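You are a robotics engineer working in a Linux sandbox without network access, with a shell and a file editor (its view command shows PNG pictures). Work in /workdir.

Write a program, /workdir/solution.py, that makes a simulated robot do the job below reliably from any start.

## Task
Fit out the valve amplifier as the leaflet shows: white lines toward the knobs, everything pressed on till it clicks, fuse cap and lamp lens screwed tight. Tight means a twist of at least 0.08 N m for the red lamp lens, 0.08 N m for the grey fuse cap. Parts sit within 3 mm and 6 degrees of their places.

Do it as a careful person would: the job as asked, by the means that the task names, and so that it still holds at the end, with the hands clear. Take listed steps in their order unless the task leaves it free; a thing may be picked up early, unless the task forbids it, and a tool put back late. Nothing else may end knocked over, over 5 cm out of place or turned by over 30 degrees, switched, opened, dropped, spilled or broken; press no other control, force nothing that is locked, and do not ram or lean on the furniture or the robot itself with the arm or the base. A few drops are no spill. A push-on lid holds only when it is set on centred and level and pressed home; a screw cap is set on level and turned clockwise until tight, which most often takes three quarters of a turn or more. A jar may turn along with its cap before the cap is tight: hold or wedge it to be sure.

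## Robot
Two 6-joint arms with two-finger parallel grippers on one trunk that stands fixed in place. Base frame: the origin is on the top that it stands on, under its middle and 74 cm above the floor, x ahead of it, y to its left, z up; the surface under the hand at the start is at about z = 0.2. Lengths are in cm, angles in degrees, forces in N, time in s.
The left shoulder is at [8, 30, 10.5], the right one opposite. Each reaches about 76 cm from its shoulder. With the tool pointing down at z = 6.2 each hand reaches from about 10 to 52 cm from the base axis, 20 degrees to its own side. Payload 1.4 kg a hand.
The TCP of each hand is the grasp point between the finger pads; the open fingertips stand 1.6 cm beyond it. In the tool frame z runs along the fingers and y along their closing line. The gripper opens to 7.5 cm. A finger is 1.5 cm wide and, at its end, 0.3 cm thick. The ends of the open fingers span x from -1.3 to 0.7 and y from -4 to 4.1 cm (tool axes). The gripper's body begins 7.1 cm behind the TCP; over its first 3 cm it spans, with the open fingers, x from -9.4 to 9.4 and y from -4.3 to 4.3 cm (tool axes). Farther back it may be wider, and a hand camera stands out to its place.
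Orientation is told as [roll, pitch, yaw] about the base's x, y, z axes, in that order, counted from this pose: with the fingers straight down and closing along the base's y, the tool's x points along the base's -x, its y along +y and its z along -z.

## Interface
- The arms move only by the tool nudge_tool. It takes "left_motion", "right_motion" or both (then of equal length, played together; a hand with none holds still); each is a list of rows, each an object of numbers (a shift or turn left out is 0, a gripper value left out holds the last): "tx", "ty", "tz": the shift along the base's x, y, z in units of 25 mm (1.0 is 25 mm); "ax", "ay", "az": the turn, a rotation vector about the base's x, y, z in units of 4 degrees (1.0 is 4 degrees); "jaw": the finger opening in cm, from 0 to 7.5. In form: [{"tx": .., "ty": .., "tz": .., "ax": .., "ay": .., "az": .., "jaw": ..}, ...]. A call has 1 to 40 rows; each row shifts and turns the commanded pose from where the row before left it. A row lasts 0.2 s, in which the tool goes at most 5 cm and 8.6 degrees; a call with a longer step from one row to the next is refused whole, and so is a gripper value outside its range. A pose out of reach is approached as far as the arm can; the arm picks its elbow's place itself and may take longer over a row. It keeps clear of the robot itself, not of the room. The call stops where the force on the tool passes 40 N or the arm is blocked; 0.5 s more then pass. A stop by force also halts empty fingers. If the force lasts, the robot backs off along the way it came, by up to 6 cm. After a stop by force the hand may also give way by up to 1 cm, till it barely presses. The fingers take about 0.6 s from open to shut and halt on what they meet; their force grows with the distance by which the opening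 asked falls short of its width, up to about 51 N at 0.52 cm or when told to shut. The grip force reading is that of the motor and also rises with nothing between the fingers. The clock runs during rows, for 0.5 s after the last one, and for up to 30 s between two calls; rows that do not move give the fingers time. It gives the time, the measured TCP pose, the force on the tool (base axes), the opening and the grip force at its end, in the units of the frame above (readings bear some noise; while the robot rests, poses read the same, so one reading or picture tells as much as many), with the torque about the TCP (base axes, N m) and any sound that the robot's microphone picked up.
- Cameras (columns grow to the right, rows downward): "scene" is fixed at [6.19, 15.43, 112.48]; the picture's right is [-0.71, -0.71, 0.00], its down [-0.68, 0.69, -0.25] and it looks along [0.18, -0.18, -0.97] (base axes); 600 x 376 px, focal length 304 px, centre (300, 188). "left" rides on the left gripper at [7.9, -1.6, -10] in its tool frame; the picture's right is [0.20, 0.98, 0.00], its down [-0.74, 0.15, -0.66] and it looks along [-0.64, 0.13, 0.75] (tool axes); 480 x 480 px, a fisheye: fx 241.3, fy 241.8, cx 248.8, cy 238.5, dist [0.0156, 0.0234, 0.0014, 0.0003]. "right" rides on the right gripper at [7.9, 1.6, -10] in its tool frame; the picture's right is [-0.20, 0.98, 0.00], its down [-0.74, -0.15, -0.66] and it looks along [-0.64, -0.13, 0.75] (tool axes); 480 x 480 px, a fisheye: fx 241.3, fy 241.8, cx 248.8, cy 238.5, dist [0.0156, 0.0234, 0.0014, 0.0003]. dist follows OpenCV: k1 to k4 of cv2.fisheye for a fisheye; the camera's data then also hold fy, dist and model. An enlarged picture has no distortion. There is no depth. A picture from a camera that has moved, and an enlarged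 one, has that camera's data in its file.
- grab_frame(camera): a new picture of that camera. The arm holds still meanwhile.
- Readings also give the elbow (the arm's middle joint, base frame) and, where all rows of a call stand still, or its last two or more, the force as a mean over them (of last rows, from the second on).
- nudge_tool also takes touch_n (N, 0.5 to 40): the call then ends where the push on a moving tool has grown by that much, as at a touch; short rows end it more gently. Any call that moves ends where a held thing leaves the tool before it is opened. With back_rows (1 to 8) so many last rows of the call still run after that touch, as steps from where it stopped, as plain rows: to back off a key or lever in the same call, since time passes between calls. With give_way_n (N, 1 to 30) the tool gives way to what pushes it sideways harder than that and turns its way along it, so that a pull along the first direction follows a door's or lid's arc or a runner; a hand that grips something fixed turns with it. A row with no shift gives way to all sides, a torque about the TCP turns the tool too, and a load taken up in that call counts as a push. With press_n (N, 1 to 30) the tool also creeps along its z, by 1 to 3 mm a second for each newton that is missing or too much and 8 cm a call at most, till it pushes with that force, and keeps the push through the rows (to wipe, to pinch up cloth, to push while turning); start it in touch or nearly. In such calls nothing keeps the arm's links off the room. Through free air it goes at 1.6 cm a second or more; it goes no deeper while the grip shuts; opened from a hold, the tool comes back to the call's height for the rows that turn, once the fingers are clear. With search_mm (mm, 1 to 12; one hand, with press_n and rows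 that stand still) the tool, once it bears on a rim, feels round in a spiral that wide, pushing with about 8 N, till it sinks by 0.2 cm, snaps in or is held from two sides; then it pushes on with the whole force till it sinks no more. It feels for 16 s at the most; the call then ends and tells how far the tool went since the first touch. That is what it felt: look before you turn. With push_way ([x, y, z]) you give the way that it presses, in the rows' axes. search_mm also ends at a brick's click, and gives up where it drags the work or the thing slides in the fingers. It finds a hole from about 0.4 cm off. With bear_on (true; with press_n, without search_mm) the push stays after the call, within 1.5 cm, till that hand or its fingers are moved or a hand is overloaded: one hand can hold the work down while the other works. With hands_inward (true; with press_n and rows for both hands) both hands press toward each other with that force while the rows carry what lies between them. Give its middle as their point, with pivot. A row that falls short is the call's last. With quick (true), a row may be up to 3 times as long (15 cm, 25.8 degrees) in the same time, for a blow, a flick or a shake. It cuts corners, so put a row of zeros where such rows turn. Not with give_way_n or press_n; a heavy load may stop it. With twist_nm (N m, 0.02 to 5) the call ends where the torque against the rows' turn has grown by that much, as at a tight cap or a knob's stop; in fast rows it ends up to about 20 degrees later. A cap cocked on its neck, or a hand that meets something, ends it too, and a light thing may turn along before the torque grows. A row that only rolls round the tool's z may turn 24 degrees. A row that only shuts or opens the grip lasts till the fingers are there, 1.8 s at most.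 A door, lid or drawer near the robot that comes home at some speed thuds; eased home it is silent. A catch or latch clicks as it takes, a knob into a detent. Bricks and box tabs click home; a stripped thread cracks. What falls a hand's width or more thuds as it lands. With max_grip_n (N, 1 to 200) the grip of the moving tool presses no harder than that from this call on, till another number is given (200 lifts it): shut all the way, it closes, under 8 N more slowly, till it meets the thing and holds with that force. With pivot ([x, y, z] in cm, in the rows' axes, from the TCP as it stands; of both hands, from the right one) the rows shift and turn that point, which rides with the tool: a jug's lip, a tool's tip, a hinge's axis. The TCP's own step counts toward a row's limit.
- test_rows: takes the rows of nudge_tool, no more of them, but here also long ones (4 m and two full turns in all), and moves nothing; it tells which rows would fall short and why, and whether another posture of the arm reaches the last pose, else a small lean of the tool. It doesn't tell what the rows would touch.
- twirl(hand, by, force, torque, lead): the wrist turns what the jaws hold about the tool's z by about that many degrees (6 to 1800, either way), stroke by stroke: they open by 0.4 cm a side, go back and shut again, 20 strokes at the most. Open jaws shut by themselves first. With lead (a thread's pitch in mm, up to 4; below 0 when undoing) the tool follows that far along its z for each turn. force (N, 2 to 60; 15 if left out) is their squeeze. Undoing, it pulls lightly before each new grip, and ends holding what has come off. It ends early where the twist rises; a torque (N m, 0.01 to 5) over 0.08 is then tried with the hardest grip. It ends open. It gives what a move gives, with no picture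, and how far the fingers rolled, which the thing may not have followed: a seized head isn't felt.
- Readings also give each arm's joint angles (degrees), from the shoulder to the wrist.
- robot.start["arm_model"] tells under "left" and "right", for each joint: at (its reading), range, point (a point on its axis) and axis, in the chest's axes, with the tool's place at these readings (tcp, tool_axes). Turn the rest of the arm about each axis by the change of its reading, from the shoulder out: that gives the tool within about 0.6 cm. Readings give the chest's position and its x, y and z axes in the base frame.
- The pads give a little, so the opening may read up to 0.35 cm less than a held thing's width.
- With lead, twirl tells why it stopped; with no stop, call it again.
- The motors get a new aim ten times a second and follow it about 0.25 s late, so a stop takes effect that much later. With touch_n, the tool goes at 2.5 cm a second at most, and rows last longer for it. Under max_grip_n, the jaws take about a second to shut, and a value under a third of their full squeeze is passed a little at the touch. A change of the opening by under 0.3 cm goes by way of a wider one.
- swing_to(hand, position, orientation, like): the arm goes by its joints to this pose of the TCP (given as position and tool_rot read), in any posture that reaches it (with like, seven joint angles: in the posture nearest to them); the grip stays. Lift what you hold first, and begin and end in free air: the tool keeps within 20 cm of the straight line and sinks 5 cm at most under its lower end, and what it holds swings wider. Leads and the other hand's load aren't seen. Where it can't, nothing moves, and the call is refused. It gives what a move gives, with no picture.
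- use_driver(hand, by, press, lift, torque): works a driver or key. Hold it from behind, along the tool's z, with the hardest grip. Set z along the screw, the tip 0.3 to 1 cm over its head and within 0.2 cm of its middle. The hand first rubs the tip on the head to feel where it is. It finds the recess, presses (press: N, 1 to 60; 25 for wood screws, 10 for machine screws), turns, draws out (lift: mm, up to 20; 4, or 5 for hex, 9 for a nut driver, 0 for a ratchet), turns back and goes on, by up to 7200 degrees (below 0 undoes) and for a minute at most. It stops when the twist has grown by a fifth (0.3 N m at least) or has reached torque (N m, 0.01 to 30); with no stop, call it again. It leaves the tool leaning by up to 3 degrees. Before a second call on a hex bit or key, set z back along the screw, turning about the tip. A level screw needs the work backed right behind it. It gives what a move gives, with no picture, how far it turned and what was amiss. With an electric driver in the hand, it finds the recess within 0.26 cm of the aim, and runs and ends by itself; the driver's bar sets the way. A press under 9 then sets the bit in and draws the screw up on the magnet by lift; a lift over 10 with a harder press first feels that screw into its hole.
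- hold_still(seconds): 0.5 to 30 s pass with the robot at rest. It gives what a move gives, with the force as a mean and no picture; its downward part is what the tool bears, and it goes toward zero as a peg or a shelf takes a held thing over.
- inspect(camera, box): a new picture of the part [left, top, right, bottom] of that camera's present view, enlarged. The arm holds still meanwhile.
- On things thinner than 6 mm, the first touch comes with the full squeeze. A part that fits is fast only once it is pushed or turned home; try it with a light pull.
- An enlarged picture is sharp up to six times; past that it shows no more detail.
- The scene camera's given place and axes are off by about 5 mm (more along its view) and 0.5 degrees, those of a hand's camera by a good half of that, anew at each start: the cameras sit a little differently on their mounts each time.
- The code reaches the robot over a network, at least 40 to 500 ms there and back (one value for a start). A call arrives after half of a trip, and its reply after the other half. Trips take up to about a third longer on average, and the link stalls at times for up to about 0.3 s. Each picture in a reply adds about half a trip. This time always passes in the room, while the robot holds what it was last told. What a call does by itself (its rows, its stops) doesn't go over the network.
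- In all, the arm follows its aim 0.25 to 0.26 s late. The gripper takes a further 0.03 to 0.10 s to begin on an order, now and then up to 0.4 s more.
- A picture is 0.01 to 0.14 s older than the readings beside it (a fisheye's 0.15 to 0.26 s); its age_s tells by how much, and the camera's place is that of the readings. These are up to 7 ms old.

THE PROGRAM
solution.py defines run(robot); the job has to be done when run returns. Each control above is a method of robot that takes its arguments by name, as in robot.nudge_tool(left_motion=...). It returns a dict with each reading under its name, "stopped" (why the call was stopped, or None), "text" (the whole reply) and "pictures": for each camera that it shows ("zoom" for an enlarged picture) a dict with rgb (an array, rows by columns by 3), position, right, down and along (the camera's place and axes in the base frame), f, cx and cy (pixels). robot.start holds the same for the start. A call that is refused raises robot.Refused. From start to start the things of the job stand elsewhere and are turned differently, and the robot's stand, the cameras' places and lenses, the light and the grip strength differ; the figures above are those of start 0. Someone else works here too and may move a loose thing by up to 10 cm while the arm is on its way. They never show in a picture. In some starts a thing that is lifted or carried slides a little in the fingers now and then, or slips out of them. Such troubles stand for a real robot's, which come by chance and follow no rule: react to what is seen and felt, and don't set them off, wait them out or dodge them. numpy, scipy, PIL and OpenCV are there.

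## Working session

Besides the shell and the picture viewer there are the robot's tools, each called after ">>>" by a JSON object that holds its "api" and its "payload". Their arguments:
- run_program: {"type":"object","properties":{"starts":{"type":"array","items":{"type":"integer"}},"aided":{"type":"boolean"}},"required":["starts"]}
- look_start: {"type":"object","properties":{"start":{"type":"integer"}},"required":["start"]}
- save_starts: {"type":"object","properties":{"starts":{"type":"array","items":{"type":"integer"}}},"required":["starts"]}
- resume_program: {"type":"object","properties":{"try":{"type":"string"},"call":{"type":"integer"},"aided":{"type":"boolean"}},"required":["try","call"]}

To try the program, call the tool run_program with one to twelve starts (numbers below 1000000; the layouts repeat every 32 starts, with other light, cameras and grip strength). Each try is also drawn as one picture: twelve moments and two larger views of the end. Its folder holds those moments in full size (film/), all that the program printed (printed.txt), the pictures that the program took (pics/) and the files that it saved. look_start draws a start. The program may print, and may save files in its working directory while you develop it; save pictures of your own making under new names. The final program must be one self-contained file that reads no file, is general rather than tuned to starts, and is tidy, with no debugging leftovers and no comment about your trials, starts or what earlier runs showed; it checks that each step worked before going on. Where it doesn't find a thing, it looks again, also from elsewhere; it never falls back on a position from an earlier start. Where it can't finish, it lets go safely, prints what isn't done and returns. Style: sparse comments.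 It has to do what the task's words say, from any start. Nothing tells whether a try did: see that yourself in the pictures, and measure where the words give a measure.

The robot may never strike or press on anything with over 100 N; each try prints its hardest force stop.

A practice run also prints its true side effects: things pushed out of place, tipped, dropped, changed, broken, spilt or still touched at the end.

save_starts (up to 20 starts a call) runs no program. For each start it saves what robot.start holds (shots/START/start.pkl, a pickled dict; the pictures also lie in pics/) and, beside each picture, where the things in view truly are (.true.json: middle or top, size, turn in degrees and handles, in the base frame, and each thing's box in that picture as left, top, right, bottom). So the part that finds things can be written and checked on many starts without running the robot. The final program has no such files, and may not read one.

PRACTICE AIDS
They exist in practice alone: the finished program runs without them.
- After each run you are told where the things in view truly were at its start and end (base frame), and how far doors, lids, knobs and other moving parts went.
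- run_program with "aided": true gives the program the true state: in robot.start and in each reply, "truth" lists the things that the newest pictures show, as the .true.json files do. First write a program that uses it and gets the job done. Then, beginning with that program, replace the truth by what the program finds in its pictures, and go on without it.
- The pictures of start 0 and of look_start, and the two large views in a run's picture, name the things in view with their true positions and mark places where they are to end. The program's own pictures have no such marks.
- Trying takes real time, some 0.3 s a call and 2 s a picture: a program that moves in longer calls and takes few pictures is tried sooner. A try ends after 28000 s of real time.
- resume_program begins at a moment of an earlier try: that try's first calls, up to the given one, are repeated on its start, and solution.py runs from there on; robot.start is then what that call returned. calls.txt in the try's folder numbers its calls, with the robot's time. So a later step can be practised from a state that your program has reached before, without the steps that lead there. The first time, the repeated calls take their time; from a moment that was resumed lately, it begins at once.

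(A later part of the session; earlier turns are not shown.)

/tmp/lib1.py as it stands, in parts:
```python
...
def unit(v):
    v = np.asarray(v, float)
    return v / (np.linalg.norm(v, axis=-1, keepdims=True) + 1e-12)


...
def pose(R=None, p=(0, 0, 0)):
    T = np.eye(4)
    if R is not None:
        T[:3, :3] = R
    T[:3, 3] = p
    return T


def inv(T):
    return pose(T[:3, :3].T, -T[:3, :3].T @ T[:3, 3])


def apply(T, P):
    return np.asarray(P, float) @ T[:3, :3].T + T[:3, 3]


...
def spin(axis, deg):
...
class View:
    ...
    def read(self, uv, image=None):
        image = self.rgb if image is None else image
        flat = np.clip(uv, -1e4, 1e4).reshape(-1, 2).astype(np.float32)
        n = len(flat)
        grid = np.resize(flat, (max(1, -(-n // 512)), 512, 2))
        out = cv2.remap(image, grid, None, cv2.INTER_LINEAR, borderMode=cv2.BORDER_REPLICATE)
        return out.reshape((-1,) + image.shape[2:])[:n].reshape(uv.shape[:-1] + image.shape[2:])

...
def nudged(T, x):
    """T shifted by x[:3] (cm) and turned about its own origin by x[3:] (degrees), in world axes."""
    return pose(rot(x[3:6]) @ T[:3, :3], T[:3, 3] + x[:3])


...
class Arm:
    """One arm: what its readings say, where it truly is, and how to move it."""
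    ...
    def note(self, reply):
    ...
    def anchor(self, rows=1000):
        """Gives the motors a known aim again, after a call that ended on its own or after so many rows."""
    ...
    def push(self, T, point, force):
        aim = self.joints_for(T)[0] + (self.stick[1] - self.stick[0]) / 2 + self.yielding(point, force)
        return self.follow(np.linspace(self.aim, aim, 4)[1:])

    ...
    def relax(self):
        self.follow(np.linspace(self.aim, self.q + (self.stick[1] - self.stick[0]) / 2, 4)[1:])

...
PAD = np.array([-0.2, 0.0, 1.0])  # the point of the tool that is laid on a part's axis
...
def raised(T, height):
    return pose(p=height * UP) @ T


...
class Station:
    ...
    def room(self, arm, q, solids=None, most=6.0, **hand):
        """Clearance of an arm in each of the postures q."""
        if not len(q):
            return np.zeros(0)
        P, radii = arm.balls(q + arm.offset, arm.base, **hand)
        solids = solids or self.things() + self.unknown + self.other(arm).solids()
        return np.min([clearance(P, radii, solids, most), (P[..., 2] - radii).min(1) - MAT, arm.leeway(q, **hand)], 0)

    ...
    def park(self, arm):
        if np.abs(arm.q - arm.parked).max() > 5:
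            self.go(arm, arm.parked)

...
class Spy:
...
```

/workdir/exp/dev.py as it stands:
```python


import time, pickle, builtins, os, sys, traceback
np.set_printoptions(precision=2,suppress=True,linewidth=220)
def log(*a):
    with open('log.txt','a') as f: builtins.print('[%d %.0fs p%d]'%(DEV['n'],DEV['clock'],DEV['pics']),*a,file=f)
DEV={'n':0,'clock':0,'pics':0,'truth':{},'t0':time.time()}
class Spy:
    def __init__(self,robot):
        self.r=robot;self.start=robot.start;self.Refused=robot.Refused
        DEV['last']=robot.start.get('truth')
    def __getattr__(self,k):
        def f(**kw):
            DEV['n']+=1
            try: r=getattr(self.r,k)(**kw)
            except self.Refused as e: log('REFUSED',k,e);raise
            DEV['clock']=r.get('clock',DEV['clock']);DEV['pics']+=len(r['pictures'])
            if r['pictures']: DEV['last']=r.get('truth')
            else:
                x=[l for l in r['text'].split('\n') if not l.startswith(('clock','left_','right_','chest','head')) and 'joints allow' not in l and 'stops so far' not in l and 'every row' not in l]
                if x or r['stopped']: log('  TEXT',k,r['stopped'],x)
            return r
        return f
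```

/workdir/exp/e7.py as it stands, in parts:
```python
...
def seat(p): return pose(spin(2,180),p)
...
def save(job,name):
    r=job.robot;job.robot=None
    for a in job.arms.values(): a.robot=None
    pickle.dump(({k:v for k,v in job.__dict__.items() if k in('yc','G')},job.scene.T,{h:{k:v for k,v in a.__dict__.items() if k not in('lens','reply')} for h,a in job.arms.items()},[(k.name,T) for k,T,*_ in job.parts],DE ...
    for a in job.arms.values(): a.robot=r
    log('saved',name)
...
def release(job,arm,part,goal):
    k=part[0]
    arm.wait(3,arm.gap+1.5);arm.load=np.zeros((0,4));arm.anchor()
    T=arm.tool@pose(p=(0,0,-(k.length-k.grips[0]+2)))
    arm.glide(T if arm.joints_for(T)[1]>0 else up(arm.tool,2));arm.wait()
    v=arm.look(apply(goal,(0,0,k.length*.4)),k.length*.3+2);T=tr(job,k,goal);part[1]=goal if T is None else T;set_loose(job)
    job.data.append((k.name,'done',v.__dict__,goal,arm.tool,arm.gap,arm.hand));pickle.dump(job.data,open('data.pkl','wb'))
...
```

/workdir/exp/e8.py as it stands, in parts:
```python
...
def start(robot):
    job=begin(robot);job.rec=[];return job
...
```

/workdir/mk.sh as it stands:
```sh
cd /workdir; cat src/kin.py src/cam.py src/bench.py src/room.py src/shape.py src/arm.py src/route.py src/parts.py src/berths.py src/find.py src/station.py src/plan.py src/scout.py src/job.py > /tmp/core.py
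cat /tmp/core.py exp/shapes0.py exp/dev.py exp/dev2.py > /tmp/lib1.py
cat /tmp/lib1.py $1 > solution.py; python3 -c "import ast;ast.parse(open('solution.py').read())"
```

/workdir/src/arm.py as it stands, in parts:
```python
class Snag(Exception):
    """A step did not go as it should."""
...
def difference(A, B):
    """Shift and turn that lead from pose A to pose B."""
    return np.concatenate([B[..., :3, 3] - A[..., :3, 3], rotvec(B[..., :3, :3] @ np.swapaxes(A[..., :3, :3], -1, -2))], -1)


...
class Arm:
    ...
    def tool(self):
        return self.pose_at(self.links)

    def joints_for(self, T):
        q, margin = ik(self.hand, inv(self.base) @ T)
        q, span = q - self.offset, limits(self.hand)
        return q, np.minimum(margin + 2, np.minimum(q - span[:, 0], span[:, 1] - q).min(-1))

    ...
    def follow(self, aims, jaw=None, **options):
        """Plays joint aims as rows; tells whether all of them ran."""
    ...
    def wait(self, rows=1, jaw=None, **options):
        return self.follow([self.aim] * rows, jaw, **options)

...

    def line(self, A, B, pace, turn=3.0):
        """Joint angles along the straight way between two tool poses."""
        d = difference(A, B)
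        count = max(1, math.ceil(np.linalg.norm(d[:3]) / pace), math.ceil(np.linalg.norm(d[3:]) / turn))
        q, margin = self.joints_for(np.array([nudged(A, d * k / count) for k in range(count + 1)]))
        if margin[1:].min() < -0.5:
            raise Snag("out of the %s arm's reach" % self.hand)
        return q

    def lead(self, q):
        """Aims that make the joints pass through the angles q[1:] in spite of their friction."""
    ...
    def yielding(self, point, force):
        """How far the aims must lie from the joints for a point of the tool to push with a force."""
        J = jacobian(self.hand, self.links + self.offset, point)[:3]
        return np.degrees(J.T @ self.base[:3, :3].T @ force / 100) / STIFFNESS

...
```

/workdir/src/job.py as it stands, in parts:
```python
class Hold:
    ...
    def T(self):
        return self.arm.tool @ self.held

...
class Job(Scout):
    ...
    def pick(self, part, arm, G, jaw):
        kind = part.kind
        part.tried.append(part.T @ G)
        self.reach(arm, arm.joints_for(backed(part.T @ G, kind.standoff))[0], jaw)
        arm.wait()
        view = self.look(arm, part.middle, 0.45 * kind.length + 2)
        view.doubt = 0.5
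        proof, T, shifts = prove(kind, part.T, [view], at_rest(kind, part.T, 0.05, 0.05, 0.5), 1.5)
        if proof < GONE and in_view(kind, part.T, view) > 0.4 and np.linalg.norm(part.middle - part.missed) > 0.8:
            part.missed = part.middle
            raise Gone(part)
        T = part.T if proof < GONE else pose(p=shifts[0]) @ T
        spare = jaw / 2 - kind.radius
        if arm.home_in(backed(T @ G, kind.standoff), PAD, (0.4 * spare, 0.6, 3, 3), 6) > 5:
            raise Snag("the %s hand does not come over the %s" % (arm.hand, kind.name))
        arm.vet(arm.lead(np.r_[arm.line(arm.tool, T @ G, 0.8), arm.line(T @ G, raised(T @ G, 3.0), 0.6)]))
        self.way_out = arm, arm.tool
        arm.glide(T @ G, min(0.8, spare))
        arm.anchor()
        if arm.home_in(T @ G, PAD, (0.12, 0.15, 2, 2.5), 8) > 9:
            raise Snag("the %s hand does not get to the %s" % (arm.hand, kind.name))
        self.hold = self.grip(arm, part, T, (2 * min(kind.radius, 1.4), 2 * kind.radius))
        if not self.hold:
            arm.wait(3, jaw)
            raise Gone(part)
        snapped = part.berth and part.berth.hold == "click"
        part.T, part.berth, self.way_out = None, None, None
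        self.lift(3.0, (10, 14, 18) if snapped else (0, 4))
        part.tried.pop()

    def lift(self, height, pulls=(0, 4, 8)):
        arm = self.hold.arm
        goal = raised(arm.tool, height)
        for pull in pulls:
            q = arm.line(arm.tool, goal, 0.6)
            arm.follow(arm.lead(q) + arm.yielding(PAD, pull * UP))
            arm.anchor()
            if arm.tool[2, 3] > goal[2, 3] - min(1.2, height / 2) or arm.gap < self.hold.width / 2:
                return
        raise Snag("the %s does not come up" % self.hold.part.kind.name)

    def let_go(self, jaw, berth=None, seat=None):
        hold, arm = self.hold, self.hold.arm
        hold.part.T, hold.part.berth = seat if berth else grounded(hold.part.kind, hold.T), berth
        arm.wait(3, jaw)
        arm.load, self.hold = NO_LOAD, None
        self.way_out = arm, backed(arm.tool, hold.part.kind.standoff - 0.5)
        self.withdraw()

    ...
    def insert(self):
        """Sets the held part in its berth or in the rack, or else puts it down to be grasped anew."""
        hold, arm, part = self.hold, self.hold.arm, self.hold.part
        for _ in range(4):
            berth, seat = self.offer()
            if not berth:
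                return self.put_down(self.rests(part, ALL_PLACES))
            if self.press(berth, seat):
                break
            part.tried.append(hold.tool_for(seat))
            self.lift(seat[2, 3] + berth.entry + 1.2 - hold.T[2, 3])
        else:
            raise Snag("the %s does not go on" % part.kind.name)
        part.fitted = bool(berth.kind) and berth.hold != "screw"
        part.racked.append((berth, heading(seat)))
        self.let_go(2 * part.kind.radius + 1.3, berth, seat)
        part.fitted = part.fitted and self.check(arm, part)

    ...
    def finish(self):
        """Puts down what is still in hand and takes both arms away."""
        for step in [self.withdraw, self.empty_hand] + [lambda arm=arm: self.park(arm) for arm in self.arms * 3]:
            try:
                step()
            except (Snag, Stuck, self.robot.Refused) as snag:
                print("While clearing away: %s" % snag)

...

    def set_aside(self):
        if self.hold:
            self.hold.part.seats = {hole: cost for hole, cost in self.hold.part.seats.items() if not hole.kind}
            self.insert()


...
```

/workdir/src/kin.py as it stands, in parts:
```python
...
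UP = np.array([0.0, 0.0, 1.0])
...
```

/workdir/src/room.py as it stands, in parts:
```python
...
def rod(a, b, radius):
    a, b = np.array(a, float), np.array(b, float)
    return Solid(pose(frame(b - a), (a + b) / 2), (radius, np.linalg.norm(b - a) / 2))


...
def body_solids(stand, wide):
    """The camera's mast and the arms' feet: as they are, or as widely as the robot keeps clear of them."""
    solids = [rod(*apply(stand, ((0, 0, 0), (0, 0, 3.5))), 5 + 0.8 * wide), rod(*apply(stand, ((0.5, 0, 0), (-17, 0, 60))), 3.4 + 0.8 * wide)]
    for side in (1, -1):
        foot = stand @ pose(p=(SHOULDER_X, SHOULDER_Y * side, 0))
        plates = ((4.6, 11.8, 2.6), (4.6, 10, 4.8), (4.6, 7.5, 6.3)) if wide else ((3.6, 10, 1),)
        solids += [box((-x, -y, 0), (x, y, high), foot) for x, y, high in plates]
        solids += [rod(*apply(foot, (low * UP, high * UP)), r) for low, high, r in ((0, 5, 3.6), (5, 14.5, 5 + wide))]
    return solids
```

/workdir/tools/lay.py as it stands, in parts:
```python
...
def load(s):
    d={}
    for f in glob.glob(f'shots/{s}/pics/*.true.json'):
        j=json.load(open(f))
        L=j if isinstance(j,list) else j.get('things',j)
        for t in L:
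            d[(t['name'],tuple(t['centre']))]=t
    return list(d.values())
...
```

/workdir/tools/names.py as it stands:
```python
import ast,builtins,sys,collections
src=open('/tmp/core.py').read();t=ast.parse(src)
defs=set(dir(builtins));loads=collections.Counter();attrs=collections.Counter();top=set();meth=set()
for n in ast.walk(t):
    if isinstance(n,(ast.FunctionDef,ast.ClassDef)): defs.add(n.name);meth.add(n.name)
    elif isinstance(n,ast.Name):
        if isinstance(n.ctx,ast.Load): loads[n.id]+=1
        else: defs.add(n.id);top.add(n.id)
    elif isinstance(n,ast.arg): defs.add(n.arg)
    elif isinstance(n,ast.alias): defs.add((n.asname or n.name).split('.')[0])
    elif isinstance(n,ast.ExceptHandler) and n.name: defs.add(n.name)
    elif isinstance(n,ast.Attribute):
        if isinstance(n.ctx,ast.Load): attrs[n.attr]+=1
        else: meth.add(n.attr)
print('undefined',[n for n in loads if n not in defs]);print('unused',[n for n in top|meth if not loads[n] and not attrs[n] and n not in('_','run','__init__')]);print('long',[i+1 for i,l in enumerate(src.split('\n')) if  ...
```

```bash
cd /workdir; cat runs/035_start159/printed.txt | cut -c1-260; rm -f /tmp/a.png; python3 -c "
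from PIL import Image
a=[Image.open(p).convert('RGB').resize((560,560)) for p in ['runs/034_start159/pics/225_zoom.png','runs/034_start159/pics/228_zoom.png','runs/035_start159/pics/262_right.png']]
im=Image.new('RGB',(1680,560))
for i,x in enumerate(a): im.paste(x,(560*i,0))
im.save('/tmp/a.png')"
```

```text
start [8.61, 20.31, 7.94] [0.1, 5.2, -0.7] 2.74 None [([8.1, 21.2, 5.0], 4)] []
(0, 0, 6) [8.7, 20.44, 8.17] [0.1, 5.1, -10.6] 2.74 None [([8.1, 21.2, 5.0], 4)] []
(0, 0, 12) [8.63, 20.57, 8.34] [0.4, 9.7, -15.6] 2.74 None [([8.1, 21.2, 5.0], 4)] ['right hand out of reach, approached as far as the arm can: row 3 (row 3: the arm would meet the other arm; short by 1.5 cm and 2.0 degrees)']
(6, 0, 3) [9.24, 20.35, 7.99] [-7.5, -4.2, -0.2] 2.79 None [([8.1, 21.2, 5.0], 4)] []
(12, 0, 3) [9.52, 20.31, 7.97] [-11.5, -2.7, -2.5] 2.78 None [([8.1, 21.2, 5.0], 5)] []
(0, -8, 3) [8.86, 20.08, 7.93] [0.2, 15.5, -1.0] 2.79 None [([8.2, 21.2, 5.0], 4)] []
(0, -16, 3) [8.84, 20.11, 7.87] [0.7, -1.2, 0.7] 2.79 None [([8.2, 21.2, 5.0], 5)] ["right hand out of reach, approached as far as the arm can: row 1 (row 1: the arm would meet the robot's body; short by 1.7 cm and 3.0 degrees)"]
(0, -8, 16) [8.98, 20.24, 8.34] [-0.9, 4.4, -14.7] 2.79 None [([8.2, 21.2, 5.0], 4)] []
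```

View /tmp/a.png

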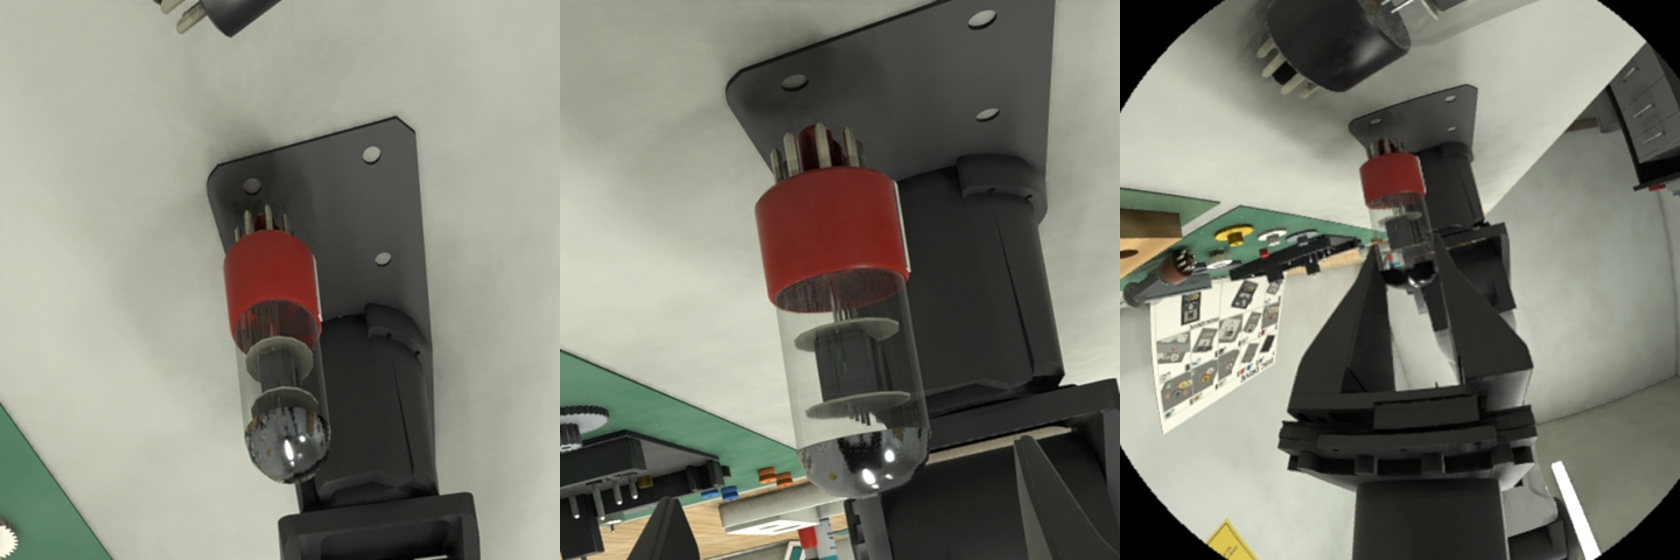

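```bash
cd /workdir; cat > exp/x1.py <<'E'

def run(robot):
    spy=Spy(robot);spy.start=dict(robot.start,pictures=pickle.load(open('/workdir/shots/0/start.pkl','rb'))['pictures'])
    arm=Arm(spy,'right');arm.jaw=0
    def show(tag):
        r=robot.grab_frame(camera='right');t=[t for t in r['truth'] if 'red valve' in t['name'] and t['centre'][0]<20]
        print(tag,arm.reply['right_position'],arm.reply['right_tool_rot'],arm.reply['right_ft_force'],arm.gap,arm.reply['stopped'],[(x['centre'],x.get('tilt'),x.get('yaw')) for x in t],[l[60:130] for l in arm.reply['text'].split('\n') if 'reach' in l])
    arm.anchor();show('start');T0=arm.tool
    for f in ((0,0,9),(12,0,3),(0,-10,3)):
        arm.push(pose(p=unit(np.array(f,float)))@arm.tool,PAD,np.array(f,float));show(f)
        arm.note(robot.hold_still(seconds=30));show('held')
        arm.anchor();arm.relax()
    c=pose(p=apply(T0,PAD))
    for a in (12,-12,20,-20,0):
        arm.push(pose(p=(0,0,0.5))@c@pose(spin(2,a))@inv(c)@T0,PAD,np.array((0,0,8.)));show(('twist',a));arm.anchor()
E
sh mk.sh exp/x1.py
```

```text
(no output)
```

>>> {"api": "resume_program", "payload": {"try": "034_start159", "call": 199, "aided": true}}

```text
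start 159: the program ran to its end; ended at 486 s after 28 calls; force stops 0; side effects: amp pre1 is still touched; picture: runs/036_start159/film.png
truly, at the start (base frame, cm): blue can capacitor middle [19.4, 11.0, 4.5], turned -43.0 degrees; blue can capacitor middle [17.6, -4.4, 4.5], turned -98.0 degrees; small red valve middle [6.8, 20.9, 5.0], turned -84.0 degrees; small red valve middle [55.0, 18.8, 1.5], turned 91.0 degrees; screening can middle [45.3, -36.1, 4.4], turned -63.0 degrees; screening can middle [35.4, -42.4, 4.4], turned 47.0 degrees; big brown valve middle [34.8, 24.8, 2.1], turned 80.0 degrees; big brown valve middle [38.2, 10.5, 6.4], turned -99.0 degrees; tall black valve middle [4.4, 11.8, 1.6], turned -70.0 degrees; grey fuse cap middle [14.5, -24.9, 1.2], turned -42.0 degrees; red lamp lens middle [45.7, -51.0, 1.0], turned 57.0 degrees; big cream knob middle [42.9, -44.0, 1.2], turned -78.0 degrees; small black knob middle [29.4, -40.1, 1.2], turned -132.0 degrees; small black knob middle [29.3, -33.0, 1.2], turned 107.0 degrees; clamp bridge middle [39.0, 34.5, 0.6], turned -93.0 degrees; front bezel middle [46.0, 34.5, 1.6], turned -88.0 degrees
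truly, at the end (base frame, cm): blue can capacitor middle [42.8, -9.5, 10.8], turned -90.0 degrees; blue can capacitor middle [42.8, -15.5, 10.8], turned -90.0 degrees; small red valve middle [8.3, 21.2, 5.0], turned -84.0 degrees; small red valve middle [55.0, 18.8, 1.5], turned 91.0 degrees; screening can middle [45.3, -36.1, 4.4], turned -63.0 degrees; screening can middle [35.4, -42.4, 4.4], turned 47.0 degrees; big brown valve middle [34.8, 24.8, 2.1], turned 80.0 degrees; big brown valve middle [38.2, 10.5, 6.4], turned -99.0 degrees; tall black valve middle [4.4, 11.8, 1.6], turned -70.0 degrees; grey fuse cap middle [14.5, -24.9, 1.2], turned -42.0 degrees; red lamp lens middle [45.7, -51.0, 1.0], turned 57.0 degrees; big cream knob middle [42.9, -44.0, 1.2], turned -78.0 degrees; small black knob middle [29.4, -40.1, 1.2], turned -132.0 degrees; small black knob middle [29.3, -33.0, 1.2], turned 107.0 degrees; yellow gear middle [25.0, 28.2, 0.9], turned 90.0 degrees; white gear middle [25.0, 34.5, 0.9], turned 90.0 degrees
start [8.61, 20.31, 7.94] [7.2, -53.0, 81.3] [0.1, 5.2, -0.7] 2.74 None [([8.1, 21.2, 5.0], 4, -84.0)] []
(0, 0, 9) [8.78, 20.5, 8.26] [7.7, -53.6, 80.6] [-0.2, 4.6, -13.8] 2.74 None [([8.1, 21.2, 5.0], 4, -84.0)] []
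held [8.71, 20.2, 8.35] [8.4, -52.3, 80.0] [0.3, -4.7, -6.4] 2.74 None [([8.2, 21.2, 5.0], 4, -84.0)] []
(12, 0, 3) [9.46, 20.05, 8.09] [7.3, -51.8, 80.0] [-11.8, -1.0, 0.2] 2.73 None [([8.2, 21.1, 5.0], 5, -85.0)] []
held [8.85, 19.86, 8.06] [6.8, -51.4, 82.0] [-2.9, -5.3, 3.2] 2.74 None [([8.1, 21.1, 5.0], 5, -85.0)] []
(0, -10, 3) [8.52, 19.86, 8.04] [6.9, -51.4, 82.4] [1.0, -7.0, 4.7] 2.74 None [([8.1, 21.1, 5.0], 4, -85.0)] ["ow 1 (row 1: the arm would meet the robot's body; short by 1.3 cm and "]
held [8.64, 20.19, 8.05] [8.9, -51.8, 80.0] [1.2, 3.4, 0.7] 2.75 None [([8.2, 21.1, 5.0], 4, -84.0)] []
('twist', 12) [9.06, 20.25, 8.32] [9.1, -52.8, 85.6] [-3.9, 0.3, -10.9] 2.72 None [([8.2, 21.1, 5.0], 5, -84.0)] []
('twist', -12) [8.58, 20.44, 8.36] [4.4, -52.6, 77.6] [4.0, 4.0, -9.3] 2.72 None [([8.2, 21.2, 5.0], 4, -84.0)] []
('twist', 20) [9.21, 20.13, 8.41] [8.1, -52.6, 94.6] [-3.8, -3.4, -11.4] 2.72 None [([8.2, 21.2, 5.0], 5, -84.0)] []
('twist', -20) [8.45, 20.34, 8.45] [3.7, -51.9, 70.3] [3.5, 6.7, -10.9] 2.72 None [([8.3, 21.2, 5.0], 5, -84.0)] []
('twist', 0) [8.99, 20.56, 8.4] [7.3, -52.2, 76.2] [-3.3, 4.2, -2.4] 2.72 None [([8.3, 21.2, 5.0], 5, -84.0)] []
```

```bash
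cd /workdir; cat > /tmp/t.py <<'E'
import pickle,sys
exec(open('/tmp/lib1.py').read())
for run in ('033_start95','034_start159','030_start31'):
    try: f=open('runs/%s/views.pkl'%run,'rb')
    except Exception as e: print(e);continue
    times={int(l.split()[0]):l.split()[1] for l in open('runs/%s/calls.txt'%run) if l[0].isdigit()}
    last=None
    while 1:
        try: r=pickle.load(f)
        except EOFError: break
        L=list(r[4] or [])
        if r[1]=='identify': L+=r[3][3]
        t=[(t['centre'],t.get('tilt'),t.get('yaw')) for t in L if 'red valve' in t['name'] and t['centre'][0]<15]
        if t and t!=last: print(run,r[0],times.get(r[0]),t);last=t
E
OMP_NUM_THREADS=1 python3 /tmp/t.py | cut -c1-200 | head -40; ls shots | tr '\n' ' '
```

```text
033_start95 90 155.4 [([7.4, 20.7, 5.0], 4, -84.0), ([7.4, 20.7, 5.0], 4, -84.0)]
033_start95 93 177.2 [([7.5, 20.8, 5.0], 4, -84.0)]
033_start95 96 181.3 [([7.5, 20.8, 5.0], 5, -84.0)]
033_start95 99 185.5 [([7.5, 20.8, 5.0], 4, -84.0)]
033_start95 102 190.7 [([7.5, 20.8, 5.0], 5, -84.0)]
033_start95 105 195.5 [([7.6, 20.8, 5.0], 4, -84.0)]
033_start95 111 204.0 [([7.6, 20.9, 5.0], 5, -84.0)]
033_start95 118 214.9 [([7.7, 20.9, 5.0], 4, -84.0)]
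033_start95 135 248.5 [([7.8, 21.0, 5.0], 5, -84.0), ([7.8, 21.0, 5.0], 5, -84.0)]
033_start95 138 255.8 [([7.9, 21.0, 5.0], 4, -84.0)]
033_start95 141 259.6 [([7.9, 21.0, 5.0], 5, -84.0)]
033_start95 144 263.1 [([7.9, 21.1, 5.0], 5, -84.0)]
033_start95 147 269.2 [([7.9, 21.1, 5.0], 4, -84.0)]
033_start95 187 346.9 [([7.7, 21.0, 5.0], 5, -85.0), ([7.7, 21.0, 5.0], 5, -85.0)]
033_start95 192 366.2 [([7.8, 21.0, 5.0], 5, -85.0)]
033_start95 206 391.4 [([7.9, 21.0, 5.0], 4, -85.0)]
033_start95 224 418.1 [([7.9, 21.0, 5.0], 5, -85.0)]
033_start95 237 444.8 [([7.9, 20.9, 5.0], 4, -85.0)]
033_start95 248 461.2 [([7.8, 20.9, 5.0], 4, -86.0)]
033_start95 252 468.6 [([7.7, 20.9, 5.0], 5, -86.0)]
033_start95 267 499.7 [([7.8, 21.0, 5.0], 5, -86.0), ([14.0, 11.9, 4.3], 92, -34.0)]
033_start95 276 521.6 [([7.9, 21.0, 5.0], 4, -86.0), ([13.7, 12.1, 1.5], 91, -33.0)]
033_start95 279 529.2 [([7.9, 21.0, 5.0], 5, -86.0), ([13.7, 12.1, 1.5], 91, -33.0)]
033_start95 296 559.8 [([7.9, 20.9, 5.0], 4, -86.0)]
033_start95 300 567.4 [([7.8, 20.9, 5.0], 5, -86.0)]
033_start95 304 577.9 [([7.8, 20.9, 5.0], 5, -86.0), ([13.4, 5.8, 4.1], 89, 119.0)]
033_start95 312 592.3 [([7.7, 20.9, 5.0], 5, -87.0), ([13.3, 5.6, 1.5], 91, 117.0)]
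033_start95 315 597.0 [([7.7, 20.9, 5.0], 4, -87.0), ([13.3, 5.6, 1.5], 91, 117.0)]
033_start95 328 622.1 [([7.8, 21.0, 5.0], 5, -87.0)]
033_start95 347 670.4 [([7.9, 20.9, 5.0], 4, -87.0)]
033_start95 362 697.6 [([7.8, 20.9, 5.0], 4, -87.0)]
033_start95 373 714.5 [([7.7, 20.9, 5.0], 4, -87.0)]
033_start95 410 784.8 [([7.9, 21.1, 5.0], 4, -88.0), ([7.9, 21.1, 5.0], 4, -88.0)]
033_start95 413 795.4 [([8.0, 21.1, 5.0], 4, -88.0)]
033_start95 423 811.4 [([8.0, 21.1, 5.0], 5, -88.0)]
033_start95 456 865.0 [([8.1, 21.2, 5.0], 4, -88.0), ([8.1, 21.2, 5.0], 4, -88.0)]
033_start95 489 929.0 [([8.3, 21.3, 5.0], 4, -88.0), ([8.3, 21.3, 5.0], 4, -88.0)]
033_start95 490 934.5 [([8.4, 21.3, 5.0], 4, -88.0)]
033_start95 505 966.0 [([8.5, 21.4, 5.0], 4, -88.0)]
033_start95 520 994.2 [([8.7, 21.3, 5.0], 4, -88.0)]
0 1 10 100 101 103 104 105 106 107 108 109 11 110 111 112 113 114 115 116 117 118 12 120 13 14 15 16 17 18 19 2 20 21 22 24 25 26 27 28 29 3 30 31 4 5 6 7 8 9 
```

```bash
cd /workdir; cat > /tmp/e.py <<'E'
import sys; sys.path.insert(0,'tools'); from sub import sub
sub('src/job.py','''        snapped = part.berth and part.berth.hold == "click"
        part.T, part.berth, self.way_out = None, None, None
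        self.lift(3.0, (10, 14, 18) if snapped else (0, 4))
        part.tried.pop()

    def lift(self, height, pulls=(0, 4, 8)):
        arm = self.hold.arm
        goal = raised(arm.tool, height)
        for pull in pulls:
            q = arm.line(arm.tool, goal, 0.6)
            arm.follow(arm.lead(q) + arm.yielding(PAD, pull * UP))
            arm.anchor()
            if arm.tool[2, 3] > goal[2, 3] - min(1.2, height / 2) or arm.gap < self.hold.width / 2:
                return
        raise Snag("the %s does not come up" % self.hold.part.kind.name)
''','''        seat, berth = part.T, part.berth
        part.T, part.berth, self.way_out = None, None, None
        if not self.lift(3.0, (10, 14, 18) if berth and berth.hold == "click" else (0, 4, 8)):
            self.let_go(jaw, berth, seat)
            raise (Stuck if len(part.tried) > 5 else Snag)("the %s does not come up" % kind.name)
        part.tried.pop()

    def lift(self, height, pulls=(0, 4, 8)):
        """Raises the held part as far as the joints allow, pulling ever harder; tells whether it came."""
        arm = self.hold.arm
        goal = raised(arm.tool, height)
        for pull in pulls:
            q = arm.line(arm.tool, goal, 0.6, beyond=8)
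            arm.follow(arm.lead(q) + arm.yielding(PAD, pull * UP))
            arm.anchor()
            if arm.tool[2, 3] > goal[2, 3] - min(1.5, 0.6 * height) or arm.gap < self.hold.width / 2:
                return True
        return False
''')
sub('src/arm.py','''    def line(self, A, B, pace, turn=3.0):
        """Joint angles along the straight way between two tool poses."""
        d = difference(A, B)
        count = max(1, math.ceil(np.linalg.norm(d[:3]) / pace), math.ceil(np.linalg.norm(d[3:]) / turn))
        q, margin = self.joints_for(np.array([nudged(A, d * k / count) for k in range(count + 1)]))
        if margin[1:].min() < -0.5:''','''    def line(self, A, B, pace, beyond=0.5):
        """Joint angles along the straight way between two tool poses; they may pass their limits by so many degrees."""
        d = difference(A, B)
        count = max(1, math.ceil(np.linalg.norm(d[:3]) / pace), math.ceil(np.linalg.norm(d[3:]) / 3))
        q, margin = self.joints_for(np.array([nudged(A, d * k / count) for k in range(count + 1)]))
        if margin[1:].min() < -beyond:''')
sub('src/job.py','''            self.lift(seat[2, 3] + berth.entry + 1.2 - hold.T[2, 3])
''','''            if not self.lift(seat[2, 3] + berth.entry + 1.2 - hold.T[2, 3], (0, 4, 8, 14)):
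                self.let_go(2 * part.kind.radius + 1.3, berth, hold.T)
                raise Snag("the %s has jammed" % part.kind.name)
''')
sub('src/job.py','''        for step in [self.withdraw, self.empty_hand] + [lambda arm=arm: self.park(arm) for arm in self.arms * 3]:''',
'''        for step in [self.withdraw, self.empty_hand, self.release] + [lambda arm=arm: self.park(arm) for arm in self.arms * 3]:''')
sub('src/job.py','''    def set_aside(self):''','''    def release(self):
        """Lowers a part that can be taken nowhere till it bears on something, and lets go of it."""
        if self.hold:
            for _ in range(2):
                self.hold.arm.wait(30, press_n=2, push_way=[0, 0, -1])
                self.hold.arm.anchor(0)
            self.let_go(2 * self.hold.part.kind.radius + 1.3)

    def set_aside(self):''')
sub('src/room.py','''    solids = [rod(*apply(stand, ((0, 0, 0), (0, 0, 3.5))), 5 + 0.8 * wide), rod(*apply(stand, ((0.5, 0, 0), (-17, 0, 60))), 3.4 + 0.8 * wide)]
''','''    mast = (((0, 0, 0), (0, 0, 3.5)), 5.0), (((0.5, 0, 0), (-17, 0, 60)), 3.4)
    solids = [rod(*apply(stand, ends), r + 0.8 * wide) for ends, r in mast]
''')
E
python3 /tmp/e.py; grep -n "\.line(\|\.glide(\|\.lift(" src/*.py | cut -c1-170; sed -n 60,119p src/kin.py; grep -n "out of the" runs/034_start145/log.txt | head -3 | cut -c1-200
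```

```text
src/arm.py:249:        return self.follow(self.lead(self.line(self.tool, T, pace)), **options)
src/job.py:72:        arm.vet(arm.lead(np.r_[arm.line(arm.tool, T @ G, 0.8), arm.line(T @ G, raised(T @ G, 3.0), 0.6)]))
src/job.py:74:        arm.glide(T @ G, min(0.8, spare))
src/job.py:84:        if not self.lift(3.0, (10, 14, 18) if berth and berth.hold == "click" else (0, 4, 8)):
src/job.py:94:            q = arm.line(arm.tool, goal, 0.6, beyond=8)
src/job.py:114:            arm.glide(T, 0.8)
src/job.py:133:        arm.glide(raised(T, -0.5), 0.35)
src/job.py:195:                    self.lift(1.0)
src/job.py:220:                arm.glide(hold.tool_for(raised(seat, rim + 0.6)), 0.5)
src/job.py:248:            if not self.lift(seat[2, 3] + berth.entry + 1.2 - hold.T[2, 3], (0, 4, 8, 14)):
src/job.py:283:            arm.glide(T[0], 0.4)
src/job.py:374:            arm.glide(top, 0.5)
src/job.py:376:            arm.glide(within, 0.3)
src/job.py:382:            if not arm.glide(T, 0.4) or arm.home_in(T, foot, (0.4, 0.2, 3, 5), 3) > 8:
src/job.py:386:            arm.glide(pose(p=(arm.tool - trail[0])[:3, 3] * (0, 0.8, 0)) @ trail[0], 0.6)
    return [float(v) for v in (-s * q[0], q[1], 0, q[2], q[3], 90 + s * q[4], s * q[5])]


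def spin(axis, deg):
    a = np.radians(deg)
    c, s = np.cos(a), np.sin(a)
    R = np.zeros(np.shape(a) + (3, 3))
    i, j = (axis + 1) % 3, (axis + 2) % 3
    R[..., axis, axis] = 1
    R[..., i, i] = R[..., j, j] = c
    R[..., j, i], R[..., i, j] = s, -s
    return R


def chain(hand, q):
    """Tool pose and the shoulder, elbow, wrist and hand joints for joint angles (..., 6)."""
    q = np.asarray(q, float)
    A = spin(2, q[..., 0])
    shoulder = np.array([SHOULDER_X, SIDE[hand] * SHOULDER_Y, SHOULDER_Z]) + SHOULDER_OUT * A[..., 0]
    elbow = shoulder + UPPER * (A @ spin(1, q[..., 1]))[..., 2]
    wrist = elbow + FORE * (A @ spin(1, q[..., 1] + q[..., 2] - ELBOW_KINK))[..., 2]
    B = A @ spin(1, q[..., 1] + q[..., 2] + q[..., 3] - 180)
    knuckle = wrist - WRIST * B[..., 2]
    R = B @ spin(0, q[..., 4]) @ spin(2, q[..., 5]) @ TOOL_DOWN
    T = np.zeros(q.shape[:-1] + (4, 4))
    T[..., :3, :3], T[..., :3, 3], T[..., 3, 3] = R, knuckle + R @ HAND, 1
    return T, np.stack([shoulder, elbow, wrist, knuckle], -2)


def fk(hand, q):
    return chain(hand, q)[0]


def ik(hand, T):
    """Joint angles for tool poses (..., 4, 4) and the margin to the nearest joint limit."""
    R, p = T[..., :3, :3], T[..., :3, 3]
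    k = p - R @ HAND - np.array([SHOULDER_X, SIDE[hand] * SHOULDER_Y, SHOULDER_Z])
    a = np.degrees(np.arctan2(k[..., 1], k[..., 0]))
    M = spin(2, -a) @ R @ TOOL_DOWN
    side = np.degrees(np.arcsin(np.clip(-M[..., 1, 2], -1, 1)))
    pitch = np.arctan2(M[..., 0, 2], M[..., 2, 2])
    roll = np.degrees(np.arctan2(M[..., 1, 0], M[..., 1, 1]))
    r = np.hypot(k[..., 0], k[..., 1]) - SHOULDER_OUT + WRIST * np.sin(pitch)
    z = k[..., 2] + WRIST * np.cos(pitch)
    c = (r * r + z * z - UPPER ** 2 - FORE ** 2) / (2 * UPPER * FORE)
    bend = np.arccos(np.clip(c, -1, 1))
    q1 = np.degrees(np.arctan2(r, z) - np.arctan2(FORE * np.sin(bend), UPPER + FORE * np.cos(bend)))
    q2 = np.degrees(bend) + ELBOW_KINK
    q = np.stack([a, q1, q2, np.degrees(pitch) + 180 - q1 - q2, side, roll], -1)
    lim = limits(hand)
    margin = np.minimum(q - lim[:, 0], lim[:, 1] - q).min(-1)
    margin = np.minimum(margin, np.where(c < 1, np.degrees(bend) - 15, -15 - 100 * (c - 1)))
    return q, margin


def jacobian(hand, q, point=(0, 0, 0)):
    """Shift (cm) of a tool point and turn (degrees) per degree of each joint."""
    T = fk(hand, q + np.r_[np.eye(6), -np.eye(6)] * 0.05)
    p = T[:, :3, :3] @ np.asarray(point, float) + T[:, :3, 3]
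    return np.r_[(p[:6] - p[6:]).T, rotvec(T[:6, :3, :3] @ T[6:, :3, :3].transpose(0, 2, 1)).T] * 10
314:[686 1102s p155]  SNAG out of the left arm's reach @ persist:2350 <lambda>:2578 fit:2361 insert:2178 offer:2131 lift:2030 line:845
316:[688 1108s p155]  SNAG out of the left arm's reach @ persist:2350 <lambda>:2578 fit:2361 insert:2178 offer:2131 lift:2030 line:845
318:[689 1109s p155]  SNAG out of the left arm's reach @ persist:2350 <lambda>:2578 fit:2361 insert:2178 offer:2131 lift:2030 line:845
```

```bash
cd /workdir; sed -n 296,316p runs/034_start145/log.txt | cut -c1-220; sed -n 110,214p src/station.py
```

```text
[683 1097s p154]     reg [.00 .00 .00] 0.00 way [.1 .8 .7]
[683 1097s p154]     reg [-.08 -.08 -.01] 0.57 way [-.8 .2 .5]
[683 1097s p154]     measure 2 [.49 .10 -.27][.9 -.0 -.0] 0.49 sh [-.16 -.03 .03] [.00 .00 -.00]  ERR[.5 -.1 -.2] tilt2/2 yaw-45
[683 1097s p154]     measure 2 [.53 .09 -.31][1.0 .5 -.0] 0.52 sh [-.09 -.02 .02] [.00 .00 -.00]  ERR[.6 -.1 -.2] tilt2/2 yaw-45
[683 1097s p154]     measure 2 [-.99 .48 -.46][4.5 3.3 .0] 0.30 sh [.00 .00 .00] [-.00 -.00 -.00]  ERR[-.6 -.1 -1.8] tilt6/2 yaw-45
[683 1097s p154]     measure 2 [-.51 .37 .42][4.6 2.2 .0] 0.30 sh [.00 .00 .00] [-.00 -.00 .00]  ERR[-.3 -.2 -2.1] tilt6/2 yaw-45
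[683 1097s p154]     measure 2 [.51 .10 -.29][1.0 .3 -.0] 0.51 sh [-.17 -.03 .04] [.00 .00 -.00]  ERR[.6 -.1 -.2] tilt2/2 yaw-45
[683 1097s p154]     measure 2 [.76 .05 .45][1.3 -6.4 -.1] 0.30 sh [.00 .00 .00] [.00 -.00 .00]  ERR[.1 -.2 1.9] tilt7/2 yaw-46
[683 1097s p154]     line False 54.0 unseen 28 yaw9
[686 1102s p155]     reg [-.02 -.19 -.13] 0.58 way [-.3 -.8 .5]
[686 1102s p155]     measure 3 [-.54 .12 .24][-.1 .4 .2] 0.38 sh [.00 .00 -.00] [.00 -.02 -.00] [-.01 .02 .00]  ERR[.0 .0 .1] tilt2/2 yaw9
[686 1102s p155]     measure 3 [-.54 .12 .25][-.1 .2 .2] 0.40 sh [-.00 -.00 .00] [.00 -.02 .00] [-.00 .02 -.00]  ERR[-.0 .0 .1] tilt2/2 yaw9
[686 1102s p155]     measure 3 [-.24 .22 -.25][1.5 -3.8 -.1] 0.21 sh [.00 .00 .00] [-.00 .00 -.01] [.00 -.00 .01]  ERR[-.1 .0 -1.8] tilt5/2 yaw9
[686 1102s p155]     measure 3 [-.67 .12 .43][3.0 3.2 -.3] 0.27 sh [-.03 .02 -.06] [.00 -.00 .00] [-.00 -.00 .00]  ERR[.1 -.2 -2.3] tilt6/2 yaw8
[686 1102s p155]     measure 3 [-.54 .12 .25][-.1 .2 .2] 0.40 sh [.00 .00 -.00] [.00 -.02 .00] [-.00 .02 -.00]  ERR[-.0 .0 .1] tilt2/2 yaw9
[686 1102s p155]     measure 3 [-.49 .17 -.02][1.5 -1.8 -.0] 0.29 sh [.00 .00 .00] [.00 -.01 -.00] [-.00 .01 .00]  ERR[-.2 -.1 1.2] tilt4/2 yaw9
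[686 1102s p155]     line True -8.5 unseen 0 yaw0
[686 1102s p155]   seat the rack[-3 23]60 turn-146 tilt40 h7.8
[686 1102s p155]  SNAG out of the left arm's reach @ persist:2350 <lambda>:2578 fit:2361 insert:2178 offer:2131 lift:2030 line:845
[688 1108s p155]   seat the rack[-3 23]60 turn-146 tilt40 h7.8
[688 1108s p155]  SNAG out of the left arm's reach @ persist:2350 <lambda>:2578 fit:2361 insert:2178 offer:2131 lift:2030 line:845
        self.body = body_solids(stand, wide=False)
        for arm in self.arms:
            arm.stand = stand
            arm.set_error(arm.error)
        return True

    def find_rack(self):
        T = sight_rack(self.overlook(RACK_HOLES.mean(0), 17))
        self.fixed = chassis_solids() + [Solid(T @ solid.T, solid.half) for solid in bench_solids()] + self.body
        self.rack = [Berth("the rack", None, RACK_HOLE, place, -1.4, 1.4, hold="rest") for place in apply(T, RACK_HOLES)]
        self.fuse_hole = T @ FUSE_HOLE

    def postures(self, arm, low, high, count):
        """Random postures with the tool in a box, and the camera's pose in each."""
        rng, T = self.rng, np.tile(np.eye(4), (count, 1, 1))
        T[:, :3, :3] = (spin(2, rng.uniform(-180, 180, count)) @ spin(1, -rng.uniform(0, 55, count))
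                        @ spin(2, rng.uniform(-120, 120, count)) @ TOOL_DOWN)
        T[:, :3, 3] = rng.uniform(low, high, (count, 3))
        q, margin = arm.joints_for(T)
        return q[margin > 6], T[margin > 6]

    def calibrate(self, arm, count=8):
        """Learns an arm's errors by looking at the empty sockets in postures that differ widely."""
        for wider in (0, 6, 12, 18):
            q, T = self.postures(arm, (-16, -22 - wider, 16), (9, 22 + wider, 25 + wider / 2), 20000 + 4000 * wider)
            eye = (T @ arm.mount)[:, :3, 3]
            seen = arm.faces(T, SOCKETS) & (unit(eye[:, None] - SOCKETS)[..., 2] > 0.6 - wider / 100)
            q = q[(seen.sum(1) >= 6) & (eye[:, 0] < 6)][:600]
            q = q[self.room(arm, q) > 3]
            if len(q) > 80:
                break
        for _ in range(3):
            if len(q) < count:
                break
            picks = [np.argmin(np.abs(q - np.median(q, 0)).sum(1))]
            while len(picks) < count - len(arm.sights):
                picks.append(np.linalg.norm((q[:, None] - q[picks]) / q.std(0), axis=-1).min(1).argmax())
            todo, q = list(q[picks]), np.delete(q, picks, 0)
            while todo:
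                self.go(arm, todo.pop(0))
                arm.wait()
                view = arm.look()
                if len(arm.sights) < 3:
                    face_sockets(view, 10 / (1 + len(arm.sights)))
                seen = sight_sockets(view, SOCKETS, 2.5, (1.5, 4))
                if seen and len(seen[0]) + len(arm.sights) >= 6:
                    arm.learn(view, seen[0])
                    arm.lens.cast += (colour_cast(view) - arm.lens.cast) / len(arm.sights)
                todo.sort(key=lambda goal: apart(goal, arm.q))
            if len(arm.sights) >= count - 1:
                return
        if len(arm.sights) < 4:
            raise Snag("the %s hand's camera does not find the sockets" % arm.hand)

    def cover(self, look, cells, half):
        """Enlarged pictures from one viewpoint that take in the cells."""
        views, least = [], min(8, len(cells) / 8)
        while len(cells) > least and len(views) < 9:
            beside = np.linalg.norm(cells[:, None] - cells, axis=-1) < 0.9 * half
            group = beside[beside.sum(1).argmax()]
            if group.sum() <= least:
                break
            views.append(look(cells[group].mean(0) + 2 * UP, half))
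            cells = cells[~group & ~(views[-1].sees(cells) & views[-1].sees(cells + 5 * UP))]
        return views

    def survey(self, cells, visits):
        """Pictures that show the cells from several sides."""
        cells = cells[clearance(cells[:, None], np.array([0.4]), self.fixed) > 0]
        scene = self.scene
        scene.screens = self.fixed + self.arms[0].solids(5.0) + self.arms[1].solids(5.0)
        views = self.cover(self.overlook, cells[scene.sees(cells)], 16)
        options = []
        for arm in self.arms:
            q, T = self.postures(arm, cells.min(0) + (-12, -12, 16), cells.max(0) + (8, 12, 30), 5000)
            clear = np.flatnonzero(self.room(arm, q[:260]) > 4)[:120]
            for goal, eye, seen in zip(q[clear], (T[clear] @ arm.mount)[:, :3, 3], arm.faces(T[clear], cells)):
                way = unit(eye - cells)
                worth = seen * np.clip(4 * way[:, 2] - 2, 0, 1) * np.clip((62 - np.linalg.norm(eye - cells, axis=1)) / 20, 0, 1)
                worth[worth > 0] *= in_sight(cells[worth > 0], eye, self.things())
                options.append((arm, goal, way, worth))
        for _ in range(visits if options else 0):
            seen = np.array([view.sees(cells) for view in views] + [np.zeros(len(cells))])
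            ways = np.array([unit(view.eye - cells) for view in views] + [cells])
            need = 0.3 ** (seen / np.maximum((seen * ((ways[:, None] * ways).sum(-1) > 0.97)).sum(1), 1)).sum(0)
            gains = [need * worth * np.clip(8 * (1 - (seen * (ways * way).sum(-1)).max(0)), 0, 1) for _, _, way, worth in options]
            best = int(np.argmax([gain.sum() for gain in gains]))
            arm, goal = options.pop(best)[:2]
            if gains[best].sum() < 0.006 * len(cells) or not options:
                break
            self.reach(arm, goal)
            arm.wait()
            views += self.cover(lambda place, half: self.look(arm, place, half), cells[gains[best] > 0.02], 17)
        return views

    def reach(self, arm, q, jaw=None):
        """Takes an arm to a posture; the other arm makes way if need be."""
        other = self.other(arm)
        if self.room(arm, np.linspace(arm.q, q, 12), other.solids()).min() < 3.5:
            self.park(other)
        try:
            self.go(arm, q, jaw)
        except NoWay:
            self.park(other)
            self.go(arm, q, jaw)
```

```bash
cd /workdir; sh mk.sh exp/trace.py; python3 tools/names.py; rm -f /tmp/stop; df -h /workdir | tail -1
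```

```text
undefined []
unused []
long []
/dev/vda        252G   13G   69G  16% /
```

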